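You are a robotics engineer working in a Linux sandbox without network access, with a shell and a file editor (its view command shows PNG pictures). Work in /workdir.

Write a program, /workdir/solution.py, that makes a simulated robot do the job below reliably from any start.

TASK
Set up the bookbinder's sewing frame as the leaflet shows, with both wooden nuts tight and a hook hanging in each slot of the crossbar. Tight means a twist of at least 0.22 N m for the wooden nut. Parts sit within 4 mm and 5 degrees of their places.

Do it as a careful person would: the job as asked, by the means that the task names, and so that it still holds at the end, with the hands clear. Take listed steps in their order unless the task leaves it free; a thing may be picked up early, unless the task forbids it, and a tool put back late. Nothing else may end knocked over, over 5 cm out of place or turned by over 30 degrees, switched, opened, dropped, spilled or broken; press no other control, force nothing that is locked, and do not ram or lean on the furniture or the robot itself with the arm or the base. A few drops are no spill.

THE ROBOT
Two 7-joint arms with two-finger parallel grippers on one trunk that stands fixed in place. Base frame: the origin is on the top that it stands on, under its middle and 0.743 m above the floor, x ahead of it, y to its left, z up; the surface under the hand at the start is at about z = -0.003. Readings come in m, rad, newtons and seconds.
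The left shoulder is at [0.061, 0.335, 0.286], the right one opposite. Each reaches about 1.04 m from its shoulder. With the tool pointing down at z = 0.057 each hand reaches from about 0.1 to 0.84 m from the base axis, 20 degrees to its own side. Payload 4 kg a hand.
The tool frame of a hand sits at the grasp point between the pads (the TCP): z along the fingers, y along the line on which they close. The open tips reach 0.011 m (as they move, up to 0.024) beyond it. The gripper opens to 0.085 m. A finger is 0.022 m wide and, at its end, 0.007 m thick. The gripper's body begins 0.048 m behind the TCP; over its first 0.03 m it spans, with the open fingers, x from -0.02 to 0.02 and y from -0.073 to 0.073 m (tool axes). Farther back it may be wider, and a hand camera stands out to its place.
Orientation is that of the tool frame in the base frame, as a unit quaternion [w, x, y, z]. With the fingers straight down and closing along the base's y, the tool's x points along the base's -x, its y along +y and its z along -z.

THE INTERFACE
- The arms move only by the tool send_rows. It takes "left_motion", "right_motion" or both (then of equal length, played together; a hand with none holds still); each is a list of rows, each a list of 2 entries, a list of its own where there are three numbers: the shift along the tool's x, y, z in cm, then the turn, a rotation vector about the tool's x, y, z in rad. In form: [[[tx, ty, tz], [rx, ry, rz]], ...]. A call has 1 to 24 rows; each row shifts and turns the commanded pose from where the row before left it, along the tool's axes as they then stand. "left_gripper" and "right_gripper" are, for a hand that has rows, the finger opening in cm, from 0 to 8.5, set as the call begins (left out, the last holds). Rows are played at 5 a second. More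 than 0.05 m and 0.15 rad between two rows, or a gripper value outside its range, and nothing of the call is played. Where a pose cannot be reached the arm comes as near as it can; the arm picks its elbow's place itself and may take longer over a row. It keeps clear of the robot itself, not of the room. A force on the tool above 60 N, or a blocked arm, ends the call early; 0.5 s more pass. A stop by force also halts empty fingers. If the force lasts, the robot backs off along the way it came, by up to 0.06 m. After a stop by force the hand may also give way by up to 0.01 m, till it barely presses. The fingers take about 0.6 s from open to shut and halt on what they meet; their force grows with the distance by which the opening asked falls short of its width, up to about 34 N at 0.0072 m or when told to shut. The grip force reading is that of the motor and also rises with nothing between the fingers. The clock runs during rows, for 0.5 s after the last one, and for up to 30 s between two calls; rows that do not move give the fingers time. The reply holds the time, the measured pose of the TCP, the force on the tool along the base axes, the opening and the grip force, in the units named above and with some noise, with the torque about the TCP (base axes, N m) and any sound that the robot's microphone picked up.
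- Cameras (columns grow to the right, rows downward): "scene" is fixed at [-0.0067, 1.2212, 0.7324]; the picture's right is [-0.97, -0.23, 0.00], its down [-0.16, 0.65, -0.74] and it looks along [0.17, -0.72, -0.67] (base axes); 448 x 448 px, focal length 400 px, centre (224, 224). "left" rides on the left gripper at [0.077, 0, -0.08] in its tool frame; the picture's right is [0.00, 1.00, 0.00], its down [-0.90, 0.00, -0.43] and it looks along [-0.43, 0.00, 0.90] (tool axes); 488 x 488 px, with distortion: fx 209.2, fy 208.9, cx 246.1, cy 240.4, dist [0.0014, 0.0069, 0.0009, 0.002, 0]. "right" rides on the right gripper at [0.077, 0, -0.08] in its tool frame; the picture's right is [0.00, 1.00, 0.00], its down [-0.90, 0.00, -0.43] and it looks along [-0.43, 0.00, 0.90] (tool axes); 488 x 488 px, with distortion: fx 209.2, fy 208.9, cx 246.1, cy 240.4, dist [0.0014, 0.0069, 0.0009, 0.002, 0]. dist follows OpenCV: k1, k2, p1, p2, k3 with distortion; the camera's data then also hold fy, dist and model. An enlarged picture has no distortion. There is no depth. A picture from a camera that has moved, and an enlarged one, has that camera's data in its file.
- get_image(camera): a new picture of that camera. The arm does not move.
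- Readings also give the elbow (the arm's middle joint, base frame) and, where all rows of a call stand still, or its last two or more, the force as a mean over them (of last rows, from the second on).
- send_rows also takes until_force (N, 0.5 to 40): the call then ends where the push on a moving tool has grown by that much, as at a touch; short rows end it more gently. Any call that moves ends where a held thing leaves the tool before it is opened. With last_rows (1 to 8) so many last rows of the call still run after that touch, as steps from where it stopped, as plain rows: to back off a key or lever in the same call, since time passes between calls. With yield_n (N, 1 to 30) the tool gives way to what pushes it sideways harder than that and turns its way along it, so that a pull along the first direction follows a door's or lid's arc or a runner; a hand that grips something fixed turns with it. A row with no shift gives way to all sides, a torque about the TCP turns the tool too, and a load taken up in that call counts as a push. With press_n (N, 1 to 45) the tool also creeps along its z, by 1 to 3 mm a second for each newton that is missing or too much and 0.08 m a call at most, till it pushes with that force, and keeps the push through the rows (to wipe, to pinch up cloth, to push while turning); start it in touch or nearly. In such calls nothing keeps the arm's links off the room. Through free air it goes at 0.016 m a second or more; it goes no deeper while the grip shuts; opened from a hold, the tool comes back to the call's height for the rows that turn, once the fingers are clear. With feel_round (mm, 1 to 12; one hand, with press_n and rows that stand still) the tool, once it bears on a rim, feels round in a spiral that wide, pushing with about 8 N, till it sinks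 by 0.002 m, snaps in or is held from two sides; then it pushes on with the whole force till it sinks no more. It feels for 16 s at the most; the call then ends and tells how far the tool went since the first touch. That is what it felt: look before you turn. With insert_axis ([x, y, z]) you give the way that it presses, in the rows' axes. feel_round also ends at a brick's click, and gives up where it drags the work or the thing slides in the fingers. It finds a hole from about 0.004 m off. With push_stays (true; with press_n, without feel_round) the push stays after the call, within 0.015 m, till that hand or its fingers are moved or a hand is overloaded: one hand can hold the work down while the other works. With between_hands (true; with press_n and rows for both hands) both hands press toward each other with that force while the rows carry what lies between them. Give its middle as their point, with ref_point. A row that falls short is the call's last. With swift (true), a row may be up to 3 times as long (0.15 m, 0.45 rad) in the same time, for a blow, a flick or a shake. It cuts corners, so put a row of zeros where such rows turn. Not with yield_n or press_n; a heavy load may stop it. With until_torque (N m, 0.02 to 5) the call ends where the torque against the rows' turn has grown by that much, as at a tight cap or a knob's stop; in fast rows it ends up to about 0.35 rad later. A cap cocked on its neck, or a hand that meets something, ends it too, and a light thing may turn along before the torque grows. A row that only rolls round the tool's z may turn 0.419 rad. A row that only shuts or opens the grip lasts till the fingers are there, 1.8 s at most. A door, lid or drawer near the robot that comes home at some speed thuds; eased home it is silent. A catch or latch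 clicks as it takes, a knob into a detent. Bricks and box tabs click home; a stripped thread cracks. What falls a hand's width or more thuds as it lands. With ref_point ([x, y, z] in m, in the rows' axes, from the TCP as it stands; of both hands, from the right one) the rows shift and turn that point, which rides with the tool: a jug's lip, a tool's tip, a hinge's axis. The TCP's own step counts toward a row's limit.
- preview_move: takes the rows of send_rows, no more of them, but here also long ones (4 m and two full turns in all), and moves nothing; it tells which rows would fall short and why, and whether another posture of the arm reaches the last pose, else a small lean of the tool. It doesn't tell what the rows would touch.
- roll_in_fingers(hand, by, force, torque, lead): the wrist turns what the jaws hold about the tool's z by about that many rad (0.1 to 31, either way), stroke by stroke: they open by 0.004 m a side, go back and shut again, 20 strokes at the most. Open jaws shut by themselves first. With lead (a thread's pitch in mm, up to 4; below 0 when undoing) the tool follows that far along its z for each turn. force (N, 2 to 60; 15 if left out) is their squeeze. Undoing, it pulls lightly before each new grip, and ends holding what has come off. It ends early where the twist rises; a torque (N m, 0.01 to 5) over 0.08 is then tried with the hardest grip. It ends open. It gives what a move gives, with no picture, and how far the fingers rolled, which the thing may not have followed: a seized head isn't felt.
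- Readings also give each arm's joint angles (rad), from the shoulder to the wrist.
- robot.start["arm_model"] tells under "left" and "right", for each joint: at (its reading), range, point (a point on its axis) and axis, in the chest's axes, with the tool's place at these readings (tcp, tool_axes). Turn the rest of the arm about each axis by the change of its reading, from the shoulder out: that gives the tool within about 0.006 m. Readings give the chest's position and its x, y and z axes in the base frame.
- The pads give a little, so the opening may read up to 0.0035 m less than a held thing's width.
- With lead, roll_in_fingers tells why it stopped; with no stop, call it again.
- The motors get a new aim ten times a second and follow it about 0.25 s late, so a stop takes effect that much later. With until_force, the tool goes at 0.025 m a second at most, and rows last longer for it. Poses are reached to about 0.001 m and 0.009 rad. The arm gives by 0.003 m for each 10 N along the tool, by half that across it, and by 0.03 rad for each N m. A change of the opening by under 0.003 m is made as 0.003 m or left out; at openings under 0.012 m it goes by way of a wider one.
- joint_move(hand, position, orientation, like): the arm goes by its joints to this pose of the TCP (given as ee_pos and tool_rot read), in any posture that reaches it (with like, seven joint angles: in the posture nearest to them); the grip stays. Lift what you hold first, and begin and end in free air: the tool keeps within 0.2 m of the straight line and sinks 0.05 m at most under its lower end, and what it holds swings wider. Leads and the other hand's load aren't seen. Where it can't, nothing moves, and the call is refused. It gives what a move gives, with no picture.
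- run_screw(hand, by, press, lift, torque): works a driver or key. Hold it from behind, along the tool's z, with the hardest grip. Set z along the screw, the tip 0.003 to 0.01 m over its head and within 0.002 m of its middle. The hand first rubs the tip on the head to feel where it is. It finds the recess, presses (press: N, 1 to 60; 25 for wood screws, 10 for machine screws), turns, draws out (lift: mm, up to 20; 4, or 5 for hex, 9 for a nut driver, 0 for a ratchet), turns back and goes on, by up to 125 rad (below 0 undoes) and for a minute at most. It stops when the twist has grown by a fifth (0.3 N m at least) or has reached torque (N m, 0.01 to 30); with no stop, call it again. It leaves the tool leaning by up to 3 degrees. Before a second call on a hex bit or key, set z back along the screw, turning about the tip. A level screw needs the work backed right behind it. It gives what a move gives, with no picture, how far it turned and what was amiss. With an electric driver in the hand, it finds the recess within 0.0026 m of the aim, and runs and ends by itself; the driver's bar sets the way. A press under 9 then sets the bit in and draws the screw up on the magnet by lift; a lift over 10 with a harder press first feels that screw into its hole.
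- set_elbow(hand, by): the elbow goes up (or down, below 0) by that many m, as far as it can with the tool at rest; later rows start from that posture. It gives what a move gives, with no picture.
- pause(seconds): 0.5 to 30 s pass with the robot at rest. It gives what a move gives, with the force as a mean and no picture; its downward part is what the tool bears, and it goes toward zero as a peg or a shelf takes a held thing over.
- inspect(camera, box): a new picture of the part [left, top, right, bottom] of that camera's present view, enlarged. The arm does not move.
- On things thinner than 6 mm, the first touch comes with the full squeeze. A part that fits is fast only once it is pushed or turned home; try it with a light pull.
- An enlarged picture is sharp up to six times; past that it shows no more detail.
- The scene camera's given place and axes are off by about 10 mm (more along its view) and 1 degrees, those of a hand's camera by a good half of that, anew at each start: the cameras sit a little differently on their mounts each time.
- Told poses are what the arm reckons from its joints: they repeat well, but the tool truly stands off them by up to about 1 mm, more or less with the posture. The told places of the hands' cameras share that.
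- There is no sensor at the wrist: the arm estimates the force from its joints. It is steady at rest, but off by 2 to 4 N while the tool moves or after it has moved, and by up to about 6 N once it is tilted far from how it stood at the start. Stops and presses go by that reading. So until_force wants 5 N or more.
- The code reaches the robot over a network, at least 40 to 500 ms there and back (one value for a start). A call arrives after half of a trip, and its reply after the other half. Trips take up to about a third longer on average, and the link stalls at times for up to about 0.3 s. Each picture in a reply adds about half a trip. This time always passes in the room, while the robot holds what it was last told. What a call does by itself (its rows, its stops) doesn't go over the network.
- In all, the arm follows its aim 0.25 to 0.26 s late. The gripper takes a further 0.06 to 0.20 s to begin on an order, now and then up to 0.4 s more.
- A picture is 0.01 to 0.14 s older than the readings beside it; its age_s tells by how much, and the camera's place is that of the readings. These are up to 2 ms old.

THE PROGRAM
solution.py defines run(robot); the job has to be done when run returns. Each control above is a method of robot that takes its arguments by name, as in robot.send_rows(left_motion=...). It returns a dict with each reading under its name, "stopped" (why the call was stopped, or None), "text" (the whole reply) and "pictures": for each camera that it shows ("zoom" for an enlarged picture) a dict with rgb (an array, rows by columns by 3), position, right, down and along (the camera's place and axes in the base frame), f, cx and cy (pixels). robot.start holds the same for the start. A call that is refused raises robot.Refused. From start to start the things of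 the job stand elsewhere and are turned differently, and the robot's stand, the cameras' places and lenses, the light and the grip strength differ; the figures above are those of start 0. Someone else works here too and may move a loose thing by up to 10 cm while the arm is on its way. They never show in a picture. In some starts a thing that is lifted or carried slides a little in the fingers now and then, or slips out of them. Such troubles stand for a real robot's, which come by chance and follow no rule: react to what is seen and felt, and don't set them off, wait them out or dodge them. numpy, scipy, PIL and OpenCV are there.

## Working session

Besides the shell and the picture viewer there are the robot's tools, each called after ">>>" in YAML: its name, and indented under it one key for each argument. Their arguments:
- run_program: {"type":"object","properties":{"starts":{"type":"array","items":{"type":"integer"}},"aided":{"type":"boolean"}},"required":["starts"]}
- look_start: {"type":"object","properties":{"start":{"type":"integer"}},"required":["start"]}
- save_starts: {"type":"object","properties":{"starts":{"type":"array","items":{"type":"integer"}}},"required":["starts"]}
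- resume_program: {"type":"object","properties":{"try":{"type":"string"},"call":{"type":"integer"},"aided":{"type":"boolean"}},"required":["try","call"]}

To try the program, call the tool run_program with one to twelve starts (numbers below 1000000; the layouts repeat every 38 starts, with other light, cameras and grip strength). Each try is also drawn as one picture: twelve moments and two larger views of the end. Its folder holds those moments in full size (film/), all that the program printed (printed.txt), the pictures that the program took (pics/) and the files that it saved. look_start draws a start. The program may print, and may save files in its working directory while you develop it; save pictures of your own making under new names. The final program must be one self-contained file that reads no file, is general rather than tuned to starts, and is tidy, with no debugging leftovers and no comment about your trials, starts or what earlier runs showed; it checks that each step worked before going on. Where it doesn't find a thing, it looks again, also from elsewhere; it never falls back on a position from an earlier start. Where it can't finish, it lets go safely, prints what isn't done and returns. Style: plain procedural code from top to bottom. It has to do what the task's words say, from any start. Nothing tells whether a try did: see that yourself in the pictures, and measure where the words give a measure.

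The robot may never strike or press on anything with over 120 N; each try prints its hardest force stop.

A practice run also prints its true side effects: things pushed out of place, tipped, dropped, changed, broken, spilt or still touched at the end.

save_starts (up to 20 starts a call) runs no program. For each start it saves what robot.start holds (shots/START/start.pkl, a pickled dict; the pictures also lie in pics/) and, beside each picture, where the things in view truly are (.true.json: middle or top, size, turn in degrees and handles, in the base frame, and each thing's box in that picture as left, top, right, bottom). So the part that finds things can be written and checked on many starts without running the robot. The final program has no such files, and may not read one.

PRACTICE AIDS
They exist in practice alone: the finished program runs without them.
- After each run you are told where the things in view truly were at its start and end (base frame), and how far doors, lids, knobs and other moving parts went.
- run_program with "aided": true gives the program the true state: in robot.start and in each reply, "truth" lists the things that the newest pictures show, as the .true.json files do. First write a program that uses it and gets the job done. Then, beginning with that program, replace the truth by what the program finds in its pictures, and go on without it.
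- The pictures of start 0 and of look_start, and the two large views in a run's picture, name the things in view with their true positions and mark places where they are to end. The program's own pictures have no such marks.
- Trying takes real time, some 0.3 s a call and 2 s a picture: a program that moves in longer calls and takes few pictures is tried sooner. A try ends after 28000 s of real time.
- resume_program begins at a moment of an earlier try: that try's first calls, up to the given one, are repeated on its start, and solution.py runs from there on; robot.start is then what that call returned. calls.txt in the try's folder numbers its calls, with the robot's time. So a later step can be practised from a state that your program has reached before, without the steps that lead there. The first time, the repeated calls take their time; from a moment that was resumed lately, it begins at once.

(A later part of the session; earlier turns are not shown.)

```bash
cd /workdir && cat src/f_do.py && cat dev/wrap.py dev/build.py dev/wrapper_solution.py
```

```text
# ---------------------------------------------------------------- looking closely

CLOSE_UPS = {"upright": [[0, 0, 0.185, 0.04], [0, 0, 0.02, 0.04]], "crossbar": [[0, 0, 0.02, 0.09]],
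             "nut": [[0, 0, 0.012, 0.04]], "hook": [[0, 0, -0.015, 0.05]]}
CLOSE_REACHES = (0.008, 0.006, 0.004, 0.002, 0.001)
LEAST_SUPPORT = 0.5


def close_ups(part):
    return moved(part.pose, np.array(CLOSE_UPS[part.kind]) * job.scale)


def look_twice(hand, tool, balls):
    """Goes beside a tool pose and then to it; returns pictures of balls and of the held part from both places."""
    part, pictures = job.held[hand], []
    sides = tool @ shift(y=np.array([-0.07, 0.07]))
    cost = crowding(hand, posture(hand, sides), opening_now(hand), 0.06, load_balls(hand), [part])
    cost[np.abs(posture(hand, sides) - posture(hand, tool)).max(1) > 1] = np.inf
    for move, pose in (travel, sides[cost.argmin()] if np.isfinite(cost.min()) else tool), (slide, tool):
        move(hand, pose)
        pictures += look(hand, np.vstack([close_ups(part), balls]) if part else balls)
    return pictures


def measure_spin(part, pictures, name, span):
    """Finds how a round part is turned about its axis, by edges that look alike every span."""
    place, poses = part.pose[:3, 3], part.pose @ turns(round(span / 0.26), span)
    best_fit(part, poses, pictures, [0.0007, 0.0007, 0, 0, 0, 0, 0.12, 0], (0.003, 0.002, 0.001, 0.0005), [name])
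    part.pose[:3, 3] = place


def measure_bow(part, pictures, size=240, thickness=16, play=6):
    """Finds how a hook is turned about its shank: its wire has to cover what stands out from the background."""
    poses, scores, pixel = part.pose @ turns(360), np.zeros(360), WIRE_THICKNESS * job.scale / thickness
    wires = apply(poses, WIRE * job.scale)
    middle, span = wires.mean((0, 1)), (np.arange(size) - size / 2) * pixel
    for picture in pictures:
        eye = picture.pose[:3, 3]
        sight = middle - eye
        across = unit(np.cross(part.pose[:3, 2], sight))
        axes = np.stack([across, np.cross(unit(sight), across)])
        pixels = project(picture, middle + span[:, None] * axes[0] + span[:, None, None] * axes[1])
        patch = np.uint8(np.clip(80 * (sample(picture.log, pixels) - 2.45), 0, 255))
        contrast = np.clip(norm(cv2.absdiff(patch, cv2.medianBlur(patch, 5 * thickness + 1)), axis=-1) / 16 - 1, -1, 1)
        contrast = np.float32(contrast * sample(picture.past_palm, pixels))
        outlines = ((wires - eye) @ axes.T) * (sight @ sight) / ((wires - eye) @ sight)[..., None] / pixel + size / 2 - play
        for k, points in enumerate(outlines):
            mask = cv2.polylines(np.zeros((size - 2 * play,) * 2, np.uint8), [np.int32(16 * points)], False, 255, thickness - 1, cv2.LINE_AA, 4)
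            scores[k] += cv2.matchTemplate(contrast, np.float32(mask), cv2.TM_CCORR).max()
    part.pose = poses[gaussian_filter1d(scores, 2, mode="wrap").argmax()]


def measure(part, poses, pictures, leeway, axes=None):
    """Fits a part to close pictures, then its finer edges; returns the support."""
    hung = part.kind == "hook" and stands(part.pose) and not hand_with(part)
    names = [part.kind] + ["shank"] * (part.kind == "hook" and not hung)
    support = best_fit(part, poses, pictures, leeway, CLOSE_REACHES, names, axes)
    if part.kind == "crossbar":
        fit(part, pictures, np.multiply(leeway, 0.5), (0.002, 0.001), ["crossbar", "chamfers"], axes)
    elif part.kind == "upright" and not part.seat:
        measure_spin(part, pictures, "tenon", np.pi / 2)
    elif hung and not part.seat:
        measure_spin(part, pictures, "rail", np.pi)
    elif part.kind == "hook" and not hung:
        measure_bow(part, [picture for picture in pictures if picture.focal[0] > 2 * pictures[0].focal[0]])
    return support


def measure_resting(part, pictures, rise=0.003):
    """Measures a part that rests on something; tells whether it is there."""
    before = part.pose
    support = measure(part, [before], pictures, [0.005, 0.005, rise, 0, 0, 0.02 if part.seat else 0.1, 0, 0])
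    if support < LEAST_SUPPORT:
        part.pose = before
    return support >= LEAST_SUPPORT


def tumbles(part):
    """The poses in which a part may have come to rest about where it is thought to be."""
    middle = shift(z=MIDDLE[part.kind] * job.scale)
    if part.kind == "crossbar":
        return part.pose @ shift(np.linspace(-0.036, 0.036, 7))
    if part.kind == "upright":
        ends, slides = grid([0] if stands(part.pose) else [0, np.pi], np.linspace(-0.024, 0.024, 5)).T
        return part.pose @ middle @ turn("y", ends) @ shift(z=slides) @ inv(middle)
    attitudes = np.vstack([turns(count) @ turn("y", tilt) for tilt, count in ((0, 1), (0.8, 12), (1.5, 20), (2.3, 8), (np.pi, 1))])
    return shift(*(part.pose @ middle)[:3, 3]) @ attitudes @ inv(middle)


def measure_held(hand, pictures):
    """Measures how the part sits in the fingers, where it may have slid and turned."""
    part, tool = job.held[hand], tool_now(hand)
    carried = [SimpleNamespace(**{**vars(p), "pose": tool @ inv(p.tool) @ p.pose, "tool": tool}) for p in pictures]
    pads = tool @ shift(z=tip_length(opening_now(hand)) - PAD) @ turn("y", -tilt_of(tool))
    drops, tilts = grid(np.arange(0, 0.04 if part.kind == "upright" else 0.016, 0.008), [0, -0.08, 0.08, -0.16, 0.16]).T
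    poses = shift(z=-drops) @ pads @ turn("y", tilts) @ inv(pads) @ tool @ part.in_hand
    leeway = [0.0005 if part.kind in ("nut", "hook") else 0.003, 0.0005, 0.004, 0.004, 0.03, 0.004, 0, 0]
    if measure(part, poses, carried, leeway, pads) < LEAST_SUPPORT:
        raise Trouble(f"the {part.kind} is not to be seen in the fingers")
    part.in_hand = inv(tool) @ part.pose


def measure_base(base, pictures):
    """Measures the bed or the seated crossbar; what is built on it goes along."""
    before = base.pose
    if measure(base, [before], pictures, [0.004, 0.004, 0.002, 0, 0, 0.02, 0, 0]) < LEAST_SUPPORT:
        base.pose = before
        raise Trouble(f"the {base.kind} is not where it was")
    for part in job.parts:
        if part.seat and part.seat.base is base:
            part.pose = base.pose @ inv(before) @ part.pose


def lose(part):
    """Forgets a part, so that it is sought anew around where it last was."""
    job.parts = [other for other in job.parts if other is not part]
    job.held = {hand: None if held is part else held for hand, held in job.held.items()}
    job.lost_at = part.pose[:2, 3]


# ---------------------------------------------------------------- handling the parts

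SEARCH = np.array([[0, 0, 0], [0, 0, 1], [0, 0, -1], [0, 1, 0], [0, -1, 0], [1, 0, 0], [-1, 0, 0]])
YAW_STEP = {"upright": 0.04, "crossbar": 0.012, "nut": 0.0, "hook": 0.12}
PROUD = {"upright": 0.0, "crossbar": 0.0, "nut": 0.0115, "hook": 0.0}  # how far a part stands over its seat when let go
SQUEEZE = 0.004
TIGHT = 0.33  # N m


def pick_up(part, seat):
    """Goes over a part, measures it, grips it so that it can reach the seat, and lifts it; returns the hand."""
    measured = False
    for _ in range(4):
        cost, hand, grasp = plan_move(part, part.pose, goals_of(seat))
        if np.isinf(cost):
            raise Trouble(f"no grasp takes the {part.kind} to its place")
        hover = shift(z=HOVER) @ grasp
        change = inv(job.aim[hand]) @ hover
        if measured and norm(change[:3, 3]) < 0.02 and norm(rotation_vector(change)) < 0.35:
            break
        park(OTHER[hand])
        measured = measure_resting(part, look_twice(hand, hover, close_ups(part)))
        if not measured:
            job.doubts.append(part.pose[:3, 3])
            lose(part)
            raise Trouble(f"the {part.kind} is not where it was")
    else:
        raise Trouble(f"the {part.kind} keeps moving")
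    width = grip_width(part.kind, part.pose)
    slide(hand, hover, **{hand + "_gripper": 100 * (width + SPARE)})
    if slide(hand, grasp, 0.005, until_force=7) and tool_now(hand)[2, 3] > grasp[2, 3] + 0.003:
        raise Trouble(f"the fingers met something on their way to the {part.kind}")
    expected = part.pose
    if not measure_resting(part, look(hand, close_ups(part)), 0) or norm((part.pose - expected)[:3, 3]) > 0.004:
        raise Trouble(f"the {part.kind} is not between the fingers")
    set_grip(hand, 0)
    if not -0.005 < opening_now(hand) - width < 0.002:
        set_grip(hand, width + SPARE)
        raise Trouble(f"the fingers missed the {part.kind}")
    job.held[hand], part.home, part.in_hand, part.width = part, expected, inv(grasp) @ expected, width
    if slide(hand, shift(z=HOVER + 0.02) @ grasp, 0.01):
        raise Trouble(f"lifting the {part.kind} was stopped: {job.reading['stopped']}")
    return hand


def line_up(hand, seat, goal):
    """Measures the held part and its seat, from beside goal and from above it; returns the goal as it then is."""
    part = job.held[hand]
    above = shift(z=seat.entry + 0.05) @ goal @ inv(part.in_hand)
    mouth = [*goal[:2, 3], seat.base.pose[2, 3] if seat.base is job.bed else goal[2, 3], 0.2 if part.kind == "crossbar" else 0.05]
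    pictures = look_twice(hand, above, [mouth])
    measure_held(hand, pictures)
    if seat.base:
        measure_base(seat.base, pictures)
    return min(goals_of(seat), key=lambda pose: norm(pose - part.pose))


def lower(hand, goal, entry):
    """Lowers the held part toward goal, truing its line on the way; returns how far it stops above goal.

    Where it meets the rim, it is lifted again and tried a little to each side.
    """
    part, correction = job.held[hand], np.zeros(2)
    for height in entry + np.array([0.024, 0.016, 0.009, 0.004]):
        slide(hand, shift(*correction, height) @ goal @ inv(part.in_hand), 0.015)
        tip = apply(inv(goal) @ tool_now(hand) @ part.in_hand, np.array([[0, 0, -entry * (part.kind == "hook")]]))[0]
        correction -= goal[:2, :2] @ tip[:2]
    for x, y, yaw in SEARCH * [0.0015, 0.0015, YAW_STEP[part.kind]]:
        tool = shift(*correction) @ goal @ shift(x, y) @ turn("z", yaw) @ inv(part.in_hand)
        slide(hand, shift(z=height) @ tool, 0.003)
        slide(hand, shift(z=-0.003) @ tool, 0.003, until_force=6.5)
        short = tool_now(hand)[2, 3] - tool[2, 3]
        if short < PROUD[part.kind] * job.scale + 0.003:
            slide(hand, shift(z=short + 0.001) @ tool)
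            break
        height = min(short, entry) + 0.005
    return short


def put_down(hand, seat):
    """Carries the held part over its seat, measures both, lowers it home and lets go."""
    part = job.held[hand]
    for _ in range(5):
        tools = goals_of(seat) @ inv(part.in_hand)
        costs = place_cost(hand, tools, part.width, part) + 0.3 * norm(rotation_vector(inv(tools) @ job.aim[hand]), axis=1)
        if np.isinf(costs.min()):
            raise Trouble(f"the {part.kind} cannot reach its place as it is held")
        goal = line_up(hand, seat, goals_of(seat)[costs.argmin()])
        if norm(rotation_vector(inv(goal) @ part.pose)) < 0.15:
            short = lower(hand, goal, seat.entry)
            if short < PROUD[part.kind] * job.scale + 0.003:
                break
            slide(hand, shift(z=seat.entry + 0.025 - short) @ job.aim[hand], 0.01)
    else:
        raise Trouble(f"the {part.kind} does not go in")
    part.pose, part.seat = shift(z=np.clip(short, 0, PROUD[part.kind])) @ goals_of(seat)[0], seat if seat.base else None
    job.held[hand] = None
    set_grip(hand, part.width + SPARE)
    slide(hand, shift(z=HOVER) @ job.aim[hand], 0.015)
    set_grip(hand, WIDE_OPEN)
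    if not measure_resting(part, look_twice(hand, job.aim[hand], close_ups(part))):
        raise Trouble(f"the {part.kind} is not in its place")


def twist_at(hand, tool, width):
    """Grips the nut, turns on to this pose and lets go; returns the twist that the fingers had held."""
    set_grip(hand, width - SQUEEZE)
    follow(hand, [tool, tool])
    held = job.reading[hand + "_moment"][2]
    set_grip(hand, width + SPARE)
    return held - job.reading[hand + "_moment"][2]


def tighten(nut):
    """Turns a nut down stroke by stroke; where its twist has stopped a stroke, that twist is measured."""
    hand, stroke = plan_turning(nut)
    park(OTHER[hand])
    if not measure_resting(nut, look_twice(hand, shift(z=HOVER) @ stroke[0], close_ups(nut))):
        raise Trouble("the nut is not on its pin")
    stroke = shift(*(nut.pose - goals_of(nut.seat)[0])[:2, 3]) @ stroke
    sinking = shift(z=-np.arange(len(stroke)) * TURN_STEP * PITCH / (2 * np.pi)) @ stroke
    nudges = nut.pose @ turn("z", -0.05 * np.arange(1, 9)) @ inv(nut.pose) @ stroke[0]
    width = grip_width("nut", nut.pose)
    set_grip(hand, width + SPARE)
    if slide(hand, stroke[0], 0.005, until_force=7):
        raise Trouble("the fingers met something on their way to the nut")
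    for _ in range(int(60 / TURN_STEP / len(stroke)) + 2):
        set_grip(hand, width - SQUEEZE)
        stopped = follow(hand, sinking[1:], until_torque=0.3)
        set_grip(hand, width + SPARE)
        job.aim[hand] = tool_now(hand)
        reached = norm(rotation_vector(inv(stroke) @ job.aim[hand]), axis=1).argmin()
        follow(hand, stroke[:reached + 1:2][::-1], swift=True)
        if stopped and any(twist_at(hand, tool, width) > TIGHT for tool in nudges):
            nut.tight = True
            break
    slide(hand, shift(z=HOVER) @ job.aim[hand], 0.015)
    set_grip(hand, WIDE_OPEN)
    nut.pose = goals_of(nut.seat)[0]
    measure_resting(nut, look_twice(hand, job.aim[hand], close_ups(nut)))
    if not nut.tight:
        raise Trouble("the nut does not come tight")


# ---------------------------------------------------------------- the job

def open_seats():
    """The empty seats of the leaflet's next step."""
    bar = next(iter(parts_of("crossbar")), None)
    steps = [("upright", job.bed, shift(POST_X, 0, -TENON)), ("crossbar", job.bed, shift([0], 0, SHOULDER_HEIGHT - TENON)),
             ("nut", bar, shift(POST_X, 0, BAR_HEIGHT)), ("hook", bar, shift(SLOT_X, 0, BAR_HEIGHT))]
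    for kind, base, poses in steps:
        taken = [part.seat.pose for part in parts_of(kind) if part.seat]
        seats = [new_seat(kind, base, pose) for pose in sized(poses) if all(norm(pose - other) > 0.02 for other in taken)]
        if seats:
            return seats
    return []


def next_step():
    """Does the next thing that the job needs; returns False if nothing is left."""
    if job.bed is None:
        survey()
        find_bed()
        take_stock()
        return True
    for nut in parts_of("nut"):
        if nut.seat and not nut.tight:
            tighten(nut)
            return True
    seats = open_seats()
    if not seats:
        return False
    loose = [part for part in parts_of(seats[0].kind) if not part.seat]
    if len(loose) < len(seats):
        spot, job.lost_at = job.lost_at, None
        survey() if spot is None else survey(spot, 0.3)
        take_stock()
        if len(parts_of(seats[0].kind)) < COUNT[seats[0].kind]:
            raise Trouble(f"a {seats[0].kind} is not to be seen")
        return True
    hand = next((hand for hand in SIDE if job.held[hand]), None)
    cost, part, seat = min(((plan_for(part, seat), part, seat) for part in ([job.held[hand]] if hand else loose)
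                            for seat in seats), key=lambda option: option[0])
    if np.isinf(cost):
        seat = spare_seat(part, seat)
    put_down(hand or pick_up(part, seat), seat)
    return True


def back_off():
    """After trouble: takes the hands up from the work."""
    for hand in SIDE:
        poses = shift(z=np.linspace(0, HOVER, 8)) @ job.aim[hand]
        cost = crowding(hand, posture(hand, poses), opening_now(hand), 0.04, load_balls(hand), [job.held[hand]])
        slide(hand, poses[cost.argmin() if np.isfinite(cost.min()) else -1], 0.015)
        if job.held[hand] is None:
            set_grip(hand, WIDE_OPEN)


def run(robot):
    begin(robot)
    while job.troubles < 12:
        try:
            if job.troubles:
                back_off()
            while next_step():
                pass
            break
        except Trouble as trouble:
            print("Trouble:", trouble)
            job.troubles += 1
    for hand in SIDE:
        park(hand)
"""Development wrapper: runs dev/main.py, logs against the truth and saves what the fits saw."""
import sys,pickle,time,traceback,copy,os
import numpy as np
np.set_printoptions(precision=1,suppress=True,linewidth=200,legacy='1.25')
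NAME={'bed':'sewing frame bed','upright':'frame upright','crossbar':'crossbar','nut':'wooden nut','hook':'tape hook'}
CENTRE={'bed':(0,-.049,-.017),'upright':(0,0,.1065),'crossbar':(0,0,.01),'nut':(0,0,.0125),'hook':(0,0,-.0193)}
def go(robot,M,max_trouble=99,body=None):
    j=M.job; log=open('log.txt','w'); truth={'now':[],'all':[]}; recs=[]; t0=time.time()
    def L(*a): print('%6.1f'%j.reading.get('time',0),*a,file=log,flush=True)
    class Spy:
        start=robot.start; Refused=robot.Refused
        def __getattr__(s,name):
            f=getattr(robot,name)
            def g(**kw):
                try: r=f(**kw)
                except robot.Refused as e:
                    h=kw.get('hand'); L('REFUSED',name,e,h and j.reading[h+'_joint angles'],np.round(kw.get('like',0),2).tolist()); raise
                if r.get('truth'): truth['last']=r['truth']
                if r.get('truth') and r.get('pictures'):
                    truth['now']=list(r['truth'])+(truth['now'] if name=='inspect' else [])
                    for t in r['truth']:
                        if not any(t['name']==u['name'] and np.allclose(t['centre'],u['centre'],atol=.003) for u in truth['all']): truth['all'].append(t)
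                if name in('send_rows','joint_move','roll_in_fingers'):
                    h=kw.get('hand') or ('left' if 'left_motion' in kw else 'right')
                    extra=[l[:170] for l in r['text'].split('\n') if l and not l.startswith(('left_','right_','chest','time','left joints','right joints','stopped'))]
                    opts={k:v for k,v in kw.items() if k not in(h+'_motion','hand','position','orientation','like')}
                    if r['stopped'] or extra or opts: print('%6.1f'%r['time'],'  ',name[:5],h[0],opts,'p',r[h+'_ee_pos'],'F',r[h+'_force'],'M',r[h+'_moment'],'w',r[h+'_grip_width'],(r['stopped'] or '').replace('the force on the tool changed by as much as was asked','force')[:200],extra or '',file=log,flush=True)
                return r
            return g
    np_=M.new_picture
    def new_picture(hand,data):
        p=np_(hand,data); p.data=dict(data,rgb=np.asarray(data['rgb'],np.uint8)); p.reading={k:v for k,v in j.reading.items() if k not in('pictures','text','truth')}; return p
    M.new_picture=new_picture
    def err(part):
        c=M.apply(part.pose,np.array([CENTRE[part.kind]])*j.scale)[0]; ts=[t for t in truth['now'] if t['name']==NAME[part.kind]] or [t for t in truth['all'] if t['name']==NAME[part.kind]]
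        if not ts: return 'at %s'%(c*1000)
        t=min(ts,key=lambda t:np.linalg.norm(c-t['centre'])); sym={'upright':90,'nut':1,'hook':360 if part.pose[2,3]>.15 else 180}.get(part.kind,180); yaw=np.degrees(np.arctan2(part.pose[1,0],part.pose[0,0]))
        return 'at %s err %s yaw %.1f tilt %.1f/%s'%((c*1000).round(),(c-t['centre'])*1000,(yaw-t['yaw']+sym/2)%sym-sym/2,np.degrees(np.arccos(min(1,part.pose[2,2]))),t['tilt'])
    def record(tag,part,before,pictures,support):
        L(tag,part.kind,'sup %.2f'%support,'moved',(part.pose-before)[:3,3]*1000,err(part))
        recs.append(dict(tag=tag,kind=part.kind,before=before,after=part.pose,support=support,pictures=[(p.hand,p.data,p.reading) for p in pictures],truth=truth['now'],scale=j.scale,table=j.table,mount=dict(j.mount),others=[(q.kind,q.pose) for q in j.parts if q is not part],held={h:(q.kind,q.in_hand,q.pose) for h,q in j.held.items() if q and q is not part}))
    me=M.measure
    def measure(part,poses,pictures,*a,**k):
        b=poses[0]; s=me(part,poses,pictures,*a,**k); record({'measure_held':'held','measure_base':'base'}.get(sys._getframe(1).f_code.co_name,'rest'),part,b,pictures,s); return s
    M.measure=measure
    ts=M.take_stock; surveys=[]
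    def take_stock():
        known=list(j.parts); snap=dict(raw=[(p.hand,p.data,p.reading) for p in j.pictures],depths=[p.depth for p in j.pictures],votes=list(j.votes),cloud=j.cloud,mount=dict(j.mount),known_free=j.known_free,reading=j.pictures[-1].reading if j.pictures else None,truth=list(truth['all']),scale=j.scale,table=j.table,parts=[(q.kind,q.pose) for q in j.parts])
        pickle.dump(snap,open('survey%s.pkl'%(len(surveys) or ''),'wb')); surveys.append(1); ts(); truth['now']=[]
        L('stock scale %.4f table %.1f'%(j.scale,j.table*1000),'bed',err(j.bed))
        for p in j.parts:
            if not any(p is q for q in known): L('  found',p.kind,err(p))
    M.take_stock=take_stock
    def traced(name,show=lambda r:''):
        f=getattr(M,name)
        def g(*a,**k):
            name in('lower','twist_at','plan_turning') or L('>',name,*[x if isinstance(x,str) else getattr(x,'kind','') for x in a])
            try: r=f(*a,**k)
            except M.Trouble as e: L('!!',name,e); raise
            if show(r): L('<',name,show(r))
            return r
        setattr(M,name,g)
    for n in('survey','put_down','tighten'): traced(n)
    traced('pick_up',lambda h:'%s tilt %.0f'%(h,np.degrees(M.tilt_of(j.aim[h])))); traced('lower',lambda r:'short %.1f'%(r*1000))
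    traced('plan_turning',lambda r:'%s tilt %.0f n %d'%(r[0],np.degrees(M.tilt_of(r[1][0])),len(r[1])))
    traced('twist_at',lambda r:'%.2f'%r)
    bo=M.back_off; count=[]
    def back_off(*a):
        count.append(1)
        if len(count)>max_trouble: raise KeyboardInterrupt
        return bo(*a)
    M.back_off=back_off
    try: body(Spy(),L,truth,recs,record) if body else M.run(Spy())
    except KeyboardInterrupt: print('stopped by the wrapper')
    except Exception: traceback.print_exc(file=log); print(traceback.format_exc()[-400:])
    [pickle.dump(recs[k:k+6],open('fits%02d.pkl'%(k//6),'wb')) for k in range(0,len(recs),6)]; L('end; real %.0f s, cpu %.0f s'%(time.time()-t0,time.process_time()))
import glob
open('/workdir/dev/main.py','w').write(''.join(open(f).read() for f in sorted(glob.glob('/workdir/src/*.py'))))
import sys; sys.path.insert(0,'/workdir/dev')
import main as M, wrap
def run(robot): wrap.go(robot,M,max_trouble=3)
```

```bash
cd /workdir && cat dev/d5.py && cat dev/off.py && cat dev/exp2.py && ls runs | tail -40 && df -h . | tail -1
```

```text
from off import *
import re
from wrap import CENTRE
out=[]
for d in sorted(glob.glob('/workdir/runs/025_*'))[int(sys.argv[1])::2]:
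    run=d.split('/')[-1]; n=0; R=[r for r in recs(run) if r['tag']=='drop']
    for l in open(d+'/log.txt'):
        if 'DROP' not in l: continue
        n+=1
        if 'not seen' in l: break
        kind=l.split()[2]; a,b=[np.array(x.split(),float)/1000 for x in re.findall(r'\[([^]]*)\]',l)]; c=a*[1,1,0]+b
        r=[r for r in R if np.linalg.norm(r['before'][:3,3]-c)<.002]
        if not r or kind not in sys.argv[2]: continue
        r=r[0]; part,pics=setup(r); j.parts=[q for q in j.parts if q.kind!='hook']; mid=lambda P:M.apply(P,np.array([[0,0,M.MIDDLE[kind]]])*j.scale)[0]
        C=[P for P,s in pickle.load(open(f'/tmp/cp_{run}_{n}.pkl','rb')) if np.linalg.norm(mid(P)-c)<.04]
        part.pose=C[0] if C else M.shift(*c+[.005,.005,-.02]); t=time.time()
        s=M.measure(part,M.tumbles(part),pics,[.006,.006,.006,.12,.12,.12,0,0]); t=time.time()-t
        print(run[4:],n,kind,l.split('tilt')[1].split()[0],'%.0fs'%t,'%.2f %s t%.0f'%(s,((M.apply(part.pose,np.array([CENTRE[kind]])*j.scale)[0]-c)*1000).round(1),np.degrees(np.arccos(part.pose[2,2]))),flush=True)
        out.append((kind,cv2.resize(draw(pics[-1],part,[kind]+{'hook':['shank','bow'],'upright':['tenon']}.get(kind,[]),1),(300,300),interpolation=cv2.INTER_AREA),dict(r,after=part.pose,support=s)))
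pickle.dump(out,open(f'/tmp/d5_{sys.argv[1]}.pkl','wb'))
import sys,os; sys.path.insert(0,'/workdir/dev'); os.system('python /workdir/dev/build.py')
import main as M, pickle, numpy as np, time, cv2, glob
from mont import mont
from truth import things
np.set_printoptions(precision=4,suppress=True,linewidth=200,legacy='1.25')
j=M.job
def load(run,n=''):
    d=pickle.load(open(f'/workdir/runs/{run}/survey{n}.pkl','rb')); j.snapshot=d
    class R: start=d['reading']
    M.begin(R); j.mount=d['mount']; j.votes=d['votes'] if 'depths' in d else []; j.cloud=d['cloud']; j.known_free=d['known_free']
    for hand,data,reading in d['raw']:
        j.reading=reading; p=M.new_picture(hand,data); p.rgb=data['rgb']
        if 'depths' in d: p.depth=d['depths'][len(j.pictures)]; j.pictures.append(p)
        else: M.add_to_map(p)
    if 'depths' not in d:
        d['depths']=[p.depth for p in j.pictures]; d['votes']=j.votes; pickle.dump(d,open(f'/workdir/runs/{run}/survey.pkl','wb'))
    j.reading=d['reading']; M.rebuild_map()
    T=list(d['truth']); i=int(run.split('start')[1])%38
    for t in things(i if i!=9 else 47):
        if not any(t['name']==u['name'] and np.allclose(t['centre'][:2],u['centre'][:2],atol=.004) for u in T): T.append(t)
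    return T
def topview(T=(),k=2):
    X=j.cloud; H=np.full((220,140),-1.,np.float32); i=np.round((X[:,1]+1)/.01).astype(int); c=np.round((X[:,0]+.3)/.01).astype(int); ok=(i>=0)&(c>=0)&(i<220)&(c<140)
    np.maximum.at(H,(i[ok],c[ok]),X[ok,2]); v=cv2.applyColorMap(np.clip((H+.05)*255/.35,0,255).astype(np.uint8),cv2.COLORMAP_TURBO)[...,::-1]*(H>-.5)[...,None]
    G=M.grid(np.arange(220)*.01-1,np.arange(140)*.01-.3)[:,::-1]; out=((G@j.room[:,:2].T+j.room[:,2]).max(1)>0).reshape(220,140); v[out&(H<-.5)]=70
    v=cv2.resize(v.astype(np.uint8),None,fx=k,fy=k,interpolation=0); px=lambda p:(int((p[0]+.305)*100*k),int((p[1]+1.005)*100*k))
    for t in T:
        if t['name'] in('wooden nut','frame upright','crossbar','tape hook'): cv2.circle(v,px(t['centre']),4,(255,255,255))
    for p in j.pictures: cv2.circle(v,px(p.pose[:3,3]),1,(255,0,255),-1)
    return np.ascontiguousarray(v[::-1])
RUNS=sorted([f.split('/')[3] for f in glob.glob('/workdir/runs/014_*/survey.pkl')],key=lambda r:int(r.split('start')[1]))

NAME={'bed':'sewing frame bed','upright':'frame upright','crossbar':'crossbar','nut':'wooden nut','hook':'tape hook'}
def truepose(kind,t,s):
    c=np.array(t['centre']); T=M.shift(*c)@M.turn('z',np.radians(t['yaw']))
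    if kind=='upright' and t['tilt']>45: T=T@M.turn('x',-np.pi/2)
    return T@M.shift(*(np.array({'bed':(0,.049,.017),'upright':(0,0,-.1065),'crossbar':(0,0,-.01),'nut':(0,0,-.0125),'hook':(0,0,.0193)}[kind])*s))
def tscale(T): b=[t for t in T if t['name']=='sewing frame bed'][0]; return b['size'][0]/.34,b['foot_top_z'][0]

def recs(run): return [r for f in sorted(glob.glob(f'/workdir/runs/{run}/fits*.pkl')) for r in pickle.load(open(f,'rb'))]
def setup(r):
    class R: start=r['pictures'][0][2]
    M.begin(R); j.mount=r['mount']; j.scale=r['scale']; j.table=r['table']; j.parts=[M.new_part(k,p) for k,p in r['others']]; pics=[]
    for h,d,rd in r['pictures']:
        j.reading=rd; p=M.new_picture(h,d); p.rgb=d['rgb']; pics.append(p)
    for h,(k,ih,P) in r.get('held',{}).items():
        q=[q for q in j.parts if q.kind==k and np.allclose(q.pose,P)][0]; q.in_hand=ih; j.held[h]=q
    if r['tag']=='held':
        for p in pics: p.pose=pics[-1].tool@np.linalg.inv(p.tool)@p.pose; p.tool=pics[-1].tool
    return M.new_part(r['kind'],r['before']),pics
def true_of(r):
    ts=[t for t in r['truth'] if t['name']==NAME[r['kind']]]
    return min((truepose(r['kind'],t,r['scale']) for t in ts),key=lambda P:np.linalg.norm(P[:3,3]-r['after'][:3,3])) if ts else None
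def draw(p,part,names,k=1.5,crop=None):
    im=cv2.resize(p.rgb,None,fx=k,fy=k,interpolation=cv2.INTER_CUBIC); E=np.vstack([M.EDGES[n] for n in names]); X=M.outline(p,part.pose,E)[0]; seen=M.in_sight(p,part,X)
    for u,s in zip((M.project(p,X)+.5)*k-.5,seen):
        if s: cv2.circle(im,(int(u[0]*16),int(u[1]*16)),18,(0,255,255),-1,cv2.LINE_AA,4)
    return im
def load2(run,n):
    """a later survey, with the first one's pictures"""
    load(run); first=j.pictures; T0=j.snapshot['truth']; s=pickle.load(open(f'/workdir/runs/{run}/survey1.pkl','rb'))['scale']
    ghosts=[M.new_part(k,truepose(k,t,s)) for t in load(run) for k in M.COUNT if t['name']==NAME[k]]
    load(run,n); d=j.snapshot; j.first_pictures=first; j.scale,j.table=d['scale'],d['table']; j.parts=[M.new_part(k,p) for k,p in d['parts']]; j.surveys=2
    j.first_places=np.vstack([M.part_balls(g) for g in ghosts]); j.erased+=[M.part_balls(p)[:,:3] for p in j.parts]; M.rebuild_map()
    j.bed=M.new_part('bed',truepose('bed',[t for t in T0 if t['name']==NAME['bed']][0],s))
    return d['truth']
"""hooks again and again without nuts / own drops to collect pictures"""
import sys; sys.path.insert(0,'/workdir/dev')
import main as M, numpy as np, wrap
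from main import shift,turn
j=M.job
def hooks(robot,L,truth,recs,record):
    M.begin(robot); rng=np.random.default_rng(int(robot.start['left_ee_pos'][0]*1e4))
    def step(f):
        try: f()
        except M.Trouble as e: L('TROUBLE',e); M.back_off()
    for _ in range(9):
        if not any(p.seat for p in M.parts_of('crossbar')): step(M.next_step)
    bar=M.parts_of('crossbar')[0]; seats=[M.new_seat('hook',bar,P) for P in M.sized(shift(M.SLOT_X,0,M.BAR_HEIGHT))]
    def rel(tag):
        T=truth['last']; b=[t for t in T if t['name']=='crossbar']; h=[t for t in T if t['name']=='tape hook']
        if b and h:
            t=min(h,key=lambda t:np.linalg.norm(t['centre']-cur[0].pose[:3,3])); L('   REL',tag,M.apply(np.linalg.inv(M.goals_of(cur[1])[0]),np.array([t['centre']]))[0]*1000,'yaw',(t['yaw']-b[0]['yaw']+90)%180-90,'tilt',t['tilt'])
    sg=M.set_grip; lo=M.lower; cur=[]; flag=[]
    def lower(h,*a):
        rel('above grip %.0f'%np.degrees(np.arctan2(cur[0].in_hand[1,0],cur[0].in_hand[0,0]))); r=lo(h,*a); flag.append(1); rel('down'); return r
    def set_grip(h,w):
        sg(h,w)
        if flag: flag.clear(); rel('open')
    M.set_grip=set_grip; M.lower=lower; gr=M.grasps
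    M.grasps=lambda k,P:(lambda t,c:(t,np.repeat(np.random.default_rng(len(done)+int(j.scale*1e4)).uniform(0,3,24),11)))(*gr(k,P)); done=[]
    for k in range(12):
        cur[:]=M.parts_of('hook')[k%3],seats[k%3]; done.append(1)
        def once():
            h=M.hand_with(cur[0]) or M.pick_up(*cur); cur[0].seat=None; M.put_down(h,cur[1])
        step(once)
        if M.hand_with(cur[0]): step(once)
def drops(robot,L,truth,recs,record):
    M.begin(robot); rng=np.random.default_rng(int(robot.start['left_ee_pos'][0]*1e4)); M.next_step()
    for part in sorted(j.parts,key=lambda p:['hook','nut','crossbar','upright'].index(p.kind)):
        try:
            z={'upright':-.026,'crossbar':.151}.get(part.kind,.171); seat=M.new_seat(part.kind,j.bed,M.sized(shift({'hook':.063,'crossbar':0}.get(part.kind,.135)*rng.choice([-1,1]),0,z)))
            h=M.pick_up(part,seat); tools=M.goals_of(seat)@np.linalg.inv(part.in_hand); goal=shift(z=seat.entry+.05)@tools[M.place_cost(h,tools,part.width,part).argmin()]
            way=M.find_way(h,goal); way=[w for k,w in enumerate(way) if k==0 or np.abs(w-way[k-1]).max()>1e-6]; u=rng.uniform(0,len(way)-1)
            for k in range(1,int(u)+2): M.swing(h,way[k-1]+(way[k]-way[k-1])*min(1,u-k+1))
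            at=part.pose[:3,3]; M.lose(part); M.set_grip(h,.085); robot.pause(seconds=1.5); truth['all'].clear(); j.surveys=1; M.survey(j.lost_at,.36)
            ts=[t for t in truth['all'] if t['name']==wrap.NAME[part.kind] and all(np.linalg.norm(t['centre'][:2]-q.pose[:2,3])>.015 for q in M.parts_of(part.kind))]
            cnt=M.COUNT; M.COUNT={}; M.take_stock(); M.COUNT=cnt
            if not ts: L('DROP',part.kind,at*1000,'not seen'); continue
            t=min(ts,key=lambda t:np.linalg.norm(t['centre']-at)); L('DROP',part.kind,at*1000,'to',(t['centre']-at*[1,1,0])*1000,'tilt',t['tilt'],'foot',round((t['foot_top_z'][0]-j.table)*1000))
            c=np.array(t['centre']); part.pose=shift(*c)@turn('z',np.radians(t['yaw'])); tools=shift(*c[:2],max(c[2],t['foot_top_z'][1]-.02)+.1)@M.downward(np.arange(12)*np.pi/6)
            cost,h,k=min((lambda c:(c.min(),h,c.argmin()))(M.crowding(h,M.posture(h,tools),.085,.06,both_arms=False)) for h in M.SIDE)
            if np.isfinite(cost):
                M.park(M.OTHER[h]); pics=M.look_twice(h,tools[k],np.array([[*c,.05 if part.kind in('nut','hook') else .12]])); record('drop',part,part.pose,pics,0)
            j.parts.append(part)
        except M.Trouble as e:
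            L('TROUBLE',e); j.held={h:None for h in M.SIDE}; M.back_off()
014_start3
014_start36
014_start4
014_start5
014_start7
014_start8
018_start0
018_start10
018_start4
018_start6
020_start0
020_start1
020_start2
020_start3
020_start5
020_start6
021_start0
021_start11
021_start7
021_start8
022_start12
022_start15
022_start16
022_start7
022_start9
023_start0
024_start15
024_start18
024_start19
024_start9
025_start20
025_start21
025_start22
025_start25
025_start27
025_start28
025_start29
025_start30
drops.pkl
heldhooks.pkl
/dev/vda        252G  7.1G   75G   9% /
```

View /workdir/start0/pics/000_scene.png

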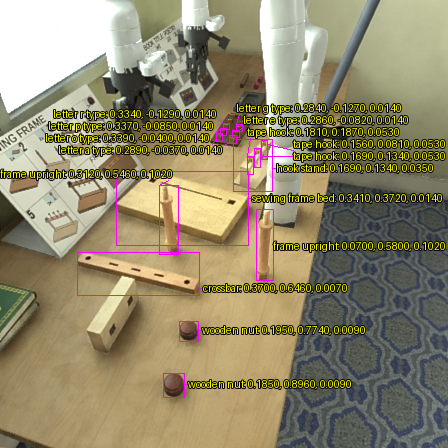

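```bash
cd /workdir && grep -h DROP runs/025_*/log.txt | awk '{$1="";print}' | sort | cut -c1-110; cat dev/truth.py; ls dev; ls shots | tr '\n' ' '
```

```text
 DROP crossbar [316.2 -51.2 240.2] to [ 2.8 -6.8 41. ] tilt 0 foot 33
 DROP crossbar [377.6 234.1 245.8] to [ 0.4 -1.1 40. ] tilt 0 foot 35
 DROP crossbar [435.2 348.1 169.7] not seen
 DROP crossbar [449.4 299.2 130.4] to [ 0.6 -1.2 3. ] tilt 0 foot 0
 DROP crossbar [518. 451.7 231.3] not seen
 DROP crossbar [688.3 398.2 178.4] not seen
 DROP hook [ 396.6 -341.8 192.3] to [156.4 -41.2 4. ] tilt 82 foot -8
 DROP hook [ 427.9 -422.2 184. ] to [ 49.1 -19.8 4. ] tilt 82 foot -8
 DROP hook [138.2 -44.8 203.5] to [52.8 6.8 1. ] tilt 82 foot -8
 DROP hook [161.1 -81.3 203.4] to [ -1.1 -14.7 1. ] tilt 82 foot -8
 DROP hook [192.3 126.7 163.4] to [-43.3 40.3 -3. ] tilt 82 foot -9
 DROP hook [215.7 29.4 248.9] to [-43.7 33.6 35. ] tilt 82 foot 26
 DROP hook [230.1 155.8 261.6] to [ -64.1 -126.8 0. ] tilt 82 foot -8
 DROP hook [239. 160.4 171.8] to [-14. -29.4 13. ] tilt 82 foot 0
 DROP hook [254. 32.3 191. ] to [-23. 31.7 3. ] tilt 90 foot -2
 DROP hook [260.4 140.2 264.8] to [54.6 0.8 32. ] tilt 84 foot 24
 DROP hook [262. 3.2 197.5] to [-17. -27.2 7. ] tilt 92 foot 1
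 DROP hook [268.8 46.8 228.2] to [102.2 82.2 5. ] tilt 87 foot -5
 DROP hook [270.5 -99.1 289.3] to [-47.5 -21.9 40. ] tilt 89 foot 29
 DROP hook [282.6 65. 165.3] to [ 250.4 -238. -1. ] tilt 89 foot -2
 DROP hook [313.7 326.3 207.8] to [-159.7 47.7 -3. ] tilt 82 foot -9
 DROP hook [327. 269.4 285.7] to [ -4. -11.4 35. ] tilt 88 foot 27
 DROP hook [330.5 68.5 208.3] to [ 33.5 -99.5 3. ] tilt 82 foot -6
 DROP hook [330.7 292.1 300.6] to [ 1.3 -8.1 19. ] tilt 46 foot -7
 DROP hook [334. 265.1 290.3] to [-100. -9.1 33. ] tilt 82 foot 25
 DROP hook [363.7 142.6 203.3] to [52.3 8.4 75. ] tilt 0 foot 54
 DROP hook [372.9 215.2 229.1] to [ 121.1 -149.2 7. ] tilt 90 foot -2
 DROP hook [431.9 242.1 275.3] to [-22.9 49.9 28. ] tilt 82 foot 24
 DROP hook [434.9 360.7 275.1] to [-53.9 11.3 30. ] tilt 82 foot 24
 DROP hook [514.4 365.5 285.4] to [-9.4 49.5 39. ] tilt 84 foot 25
 DROP nut [143. 421.2 90.2] not seen
 DROP nut [205.3 99.9 188.6] to [-106.3 -28.9 17. ] tilt 91 foot -8
 DROP nut [251.9 231.5 229.3] not seen
 DROP nut [292.9 213.9 235.2] to [ 0.1 0.1 42. ] tilt 0 foot 35
 DROP nut [305.8 548.4 184.5] to [-55.8 -26.4 9. ] tilt 180 foot 2
 DROP nut [350.8 91.7 183.6] to [-18.8 35.3 10. ] tilt 180 foot 0
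 DROP nut [378.4 432.1 199.2] to [105.6 -18.1 11. ] tilt 125 foot -9
 DROP nut [393.1 525.1 293.4] to [-0.1 0.9 45. ] tilt 0 foot 34
 DROP nut [413.3 526.9 290. ] not seen
 DROP nut [424.6 605. 298. ] to [-7.6 20. 18. ] tilt 90 foot -5
 DROP nut [464.5 407.7 186.6] to [-0.5 -1.7 21. ] tilt 0 foot 20
 DROP nut [496.3 141. 236.2] to [ 16.7 -66. 5. ] tilt 180 foot 0
 DROP nut [499.8 267.9 206. ] not seen
 DROP nut [506.2 471.3 90.9] not seen
 DROP nut [536.8 166.8 200.2] to [ 3.2 -6.8 5. ] tilt 0 foot 0
 DROP nut [608. 708.2 194.2] to [-12. 23.8 9. ] tilt 90 foot 1
 DROP upright [200.4 590.4 81. ] not seen
 DROP upright [206.4 62.2 133.4] to [ 0.6 -1.2 102. ] tilt 0 foot 0
 DROP upright [301.9 158.2 207. ] not seen
 DROP upright [347.8 513.5 80.3] to [ 0.2 -0.5 94. ] tilt 0 foot 0
 DROP upright [357. 605.9 77.1] not seen
 DROP upright [415.3 381.2 98.1] to [-86.3 106.8 13. ] tilt 90 foot -6
 DROP upright [417.5 144.3 85.9] not seen
 DROP upright [428. 83.1 77.8] to [-228. 24.9 14. ] tilt 90 foot -9
 DROP upright [436.5 498.6 72.9] not seen
 DROP upright [474.3 457.9 75.4] not seen
 DROP upright [490.5 659.9 94.2] not seen
 DROP upright [515. 467.5 75.8] not seen
 DROP upright [522.2 342.2 94. ] to [ 175.8 -142.2 9. ] tilt 90 foot -6
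 DROP upright [540.8 339.2 92.7] not seen
 DROP upright [712.7 505.4 95.9] not seen
import json,os,glob,pickle
import numpy as np
def things(i):
    out=[]
    for c in ('scene','left','right'):
        f=f'/workdir/shots/{i}/pics/000_{c}.true.json'
        if not os.path.exists(f): continue
        for t in json.load(open(f))['things']:
            if not any(t['name']==u['name'] and t['centre']==u['centre'] for u in out): out.append(t)
    return out
__pycache__
build.py
cal.py
d1.py
d2.py
d3.py
d4.py
d5.py
d6.py
exp1.py
exp2.py
h1.py
h2.py
h3.py
h4.py
h5.py
kin.py
lg.sh
main.py
mont.py
off.py
par.sh
plib.py
prof.py
scan.py
scan2.py
scan3.py
scan4.py
scan5.py
scan6.py
stats.py
stereo.py
t1.py
t10.py
t2.py
t3.py
t4.py
t5.py
t6.py
t7.py
t8.py
t9.py
truth.py
v.py
vis0.py
vis1.py
wrap.py
wrapper_solution.py
0 1 10 1000 11 12 127 13 14 15 16 17 18 19 2 20 21 22 23 24 25 26 27 28 29 3 30 31 32 33 34 35 36 37 38 4 42 47 5 51 54321 6 7 8 80 85 89 9 999999 
```

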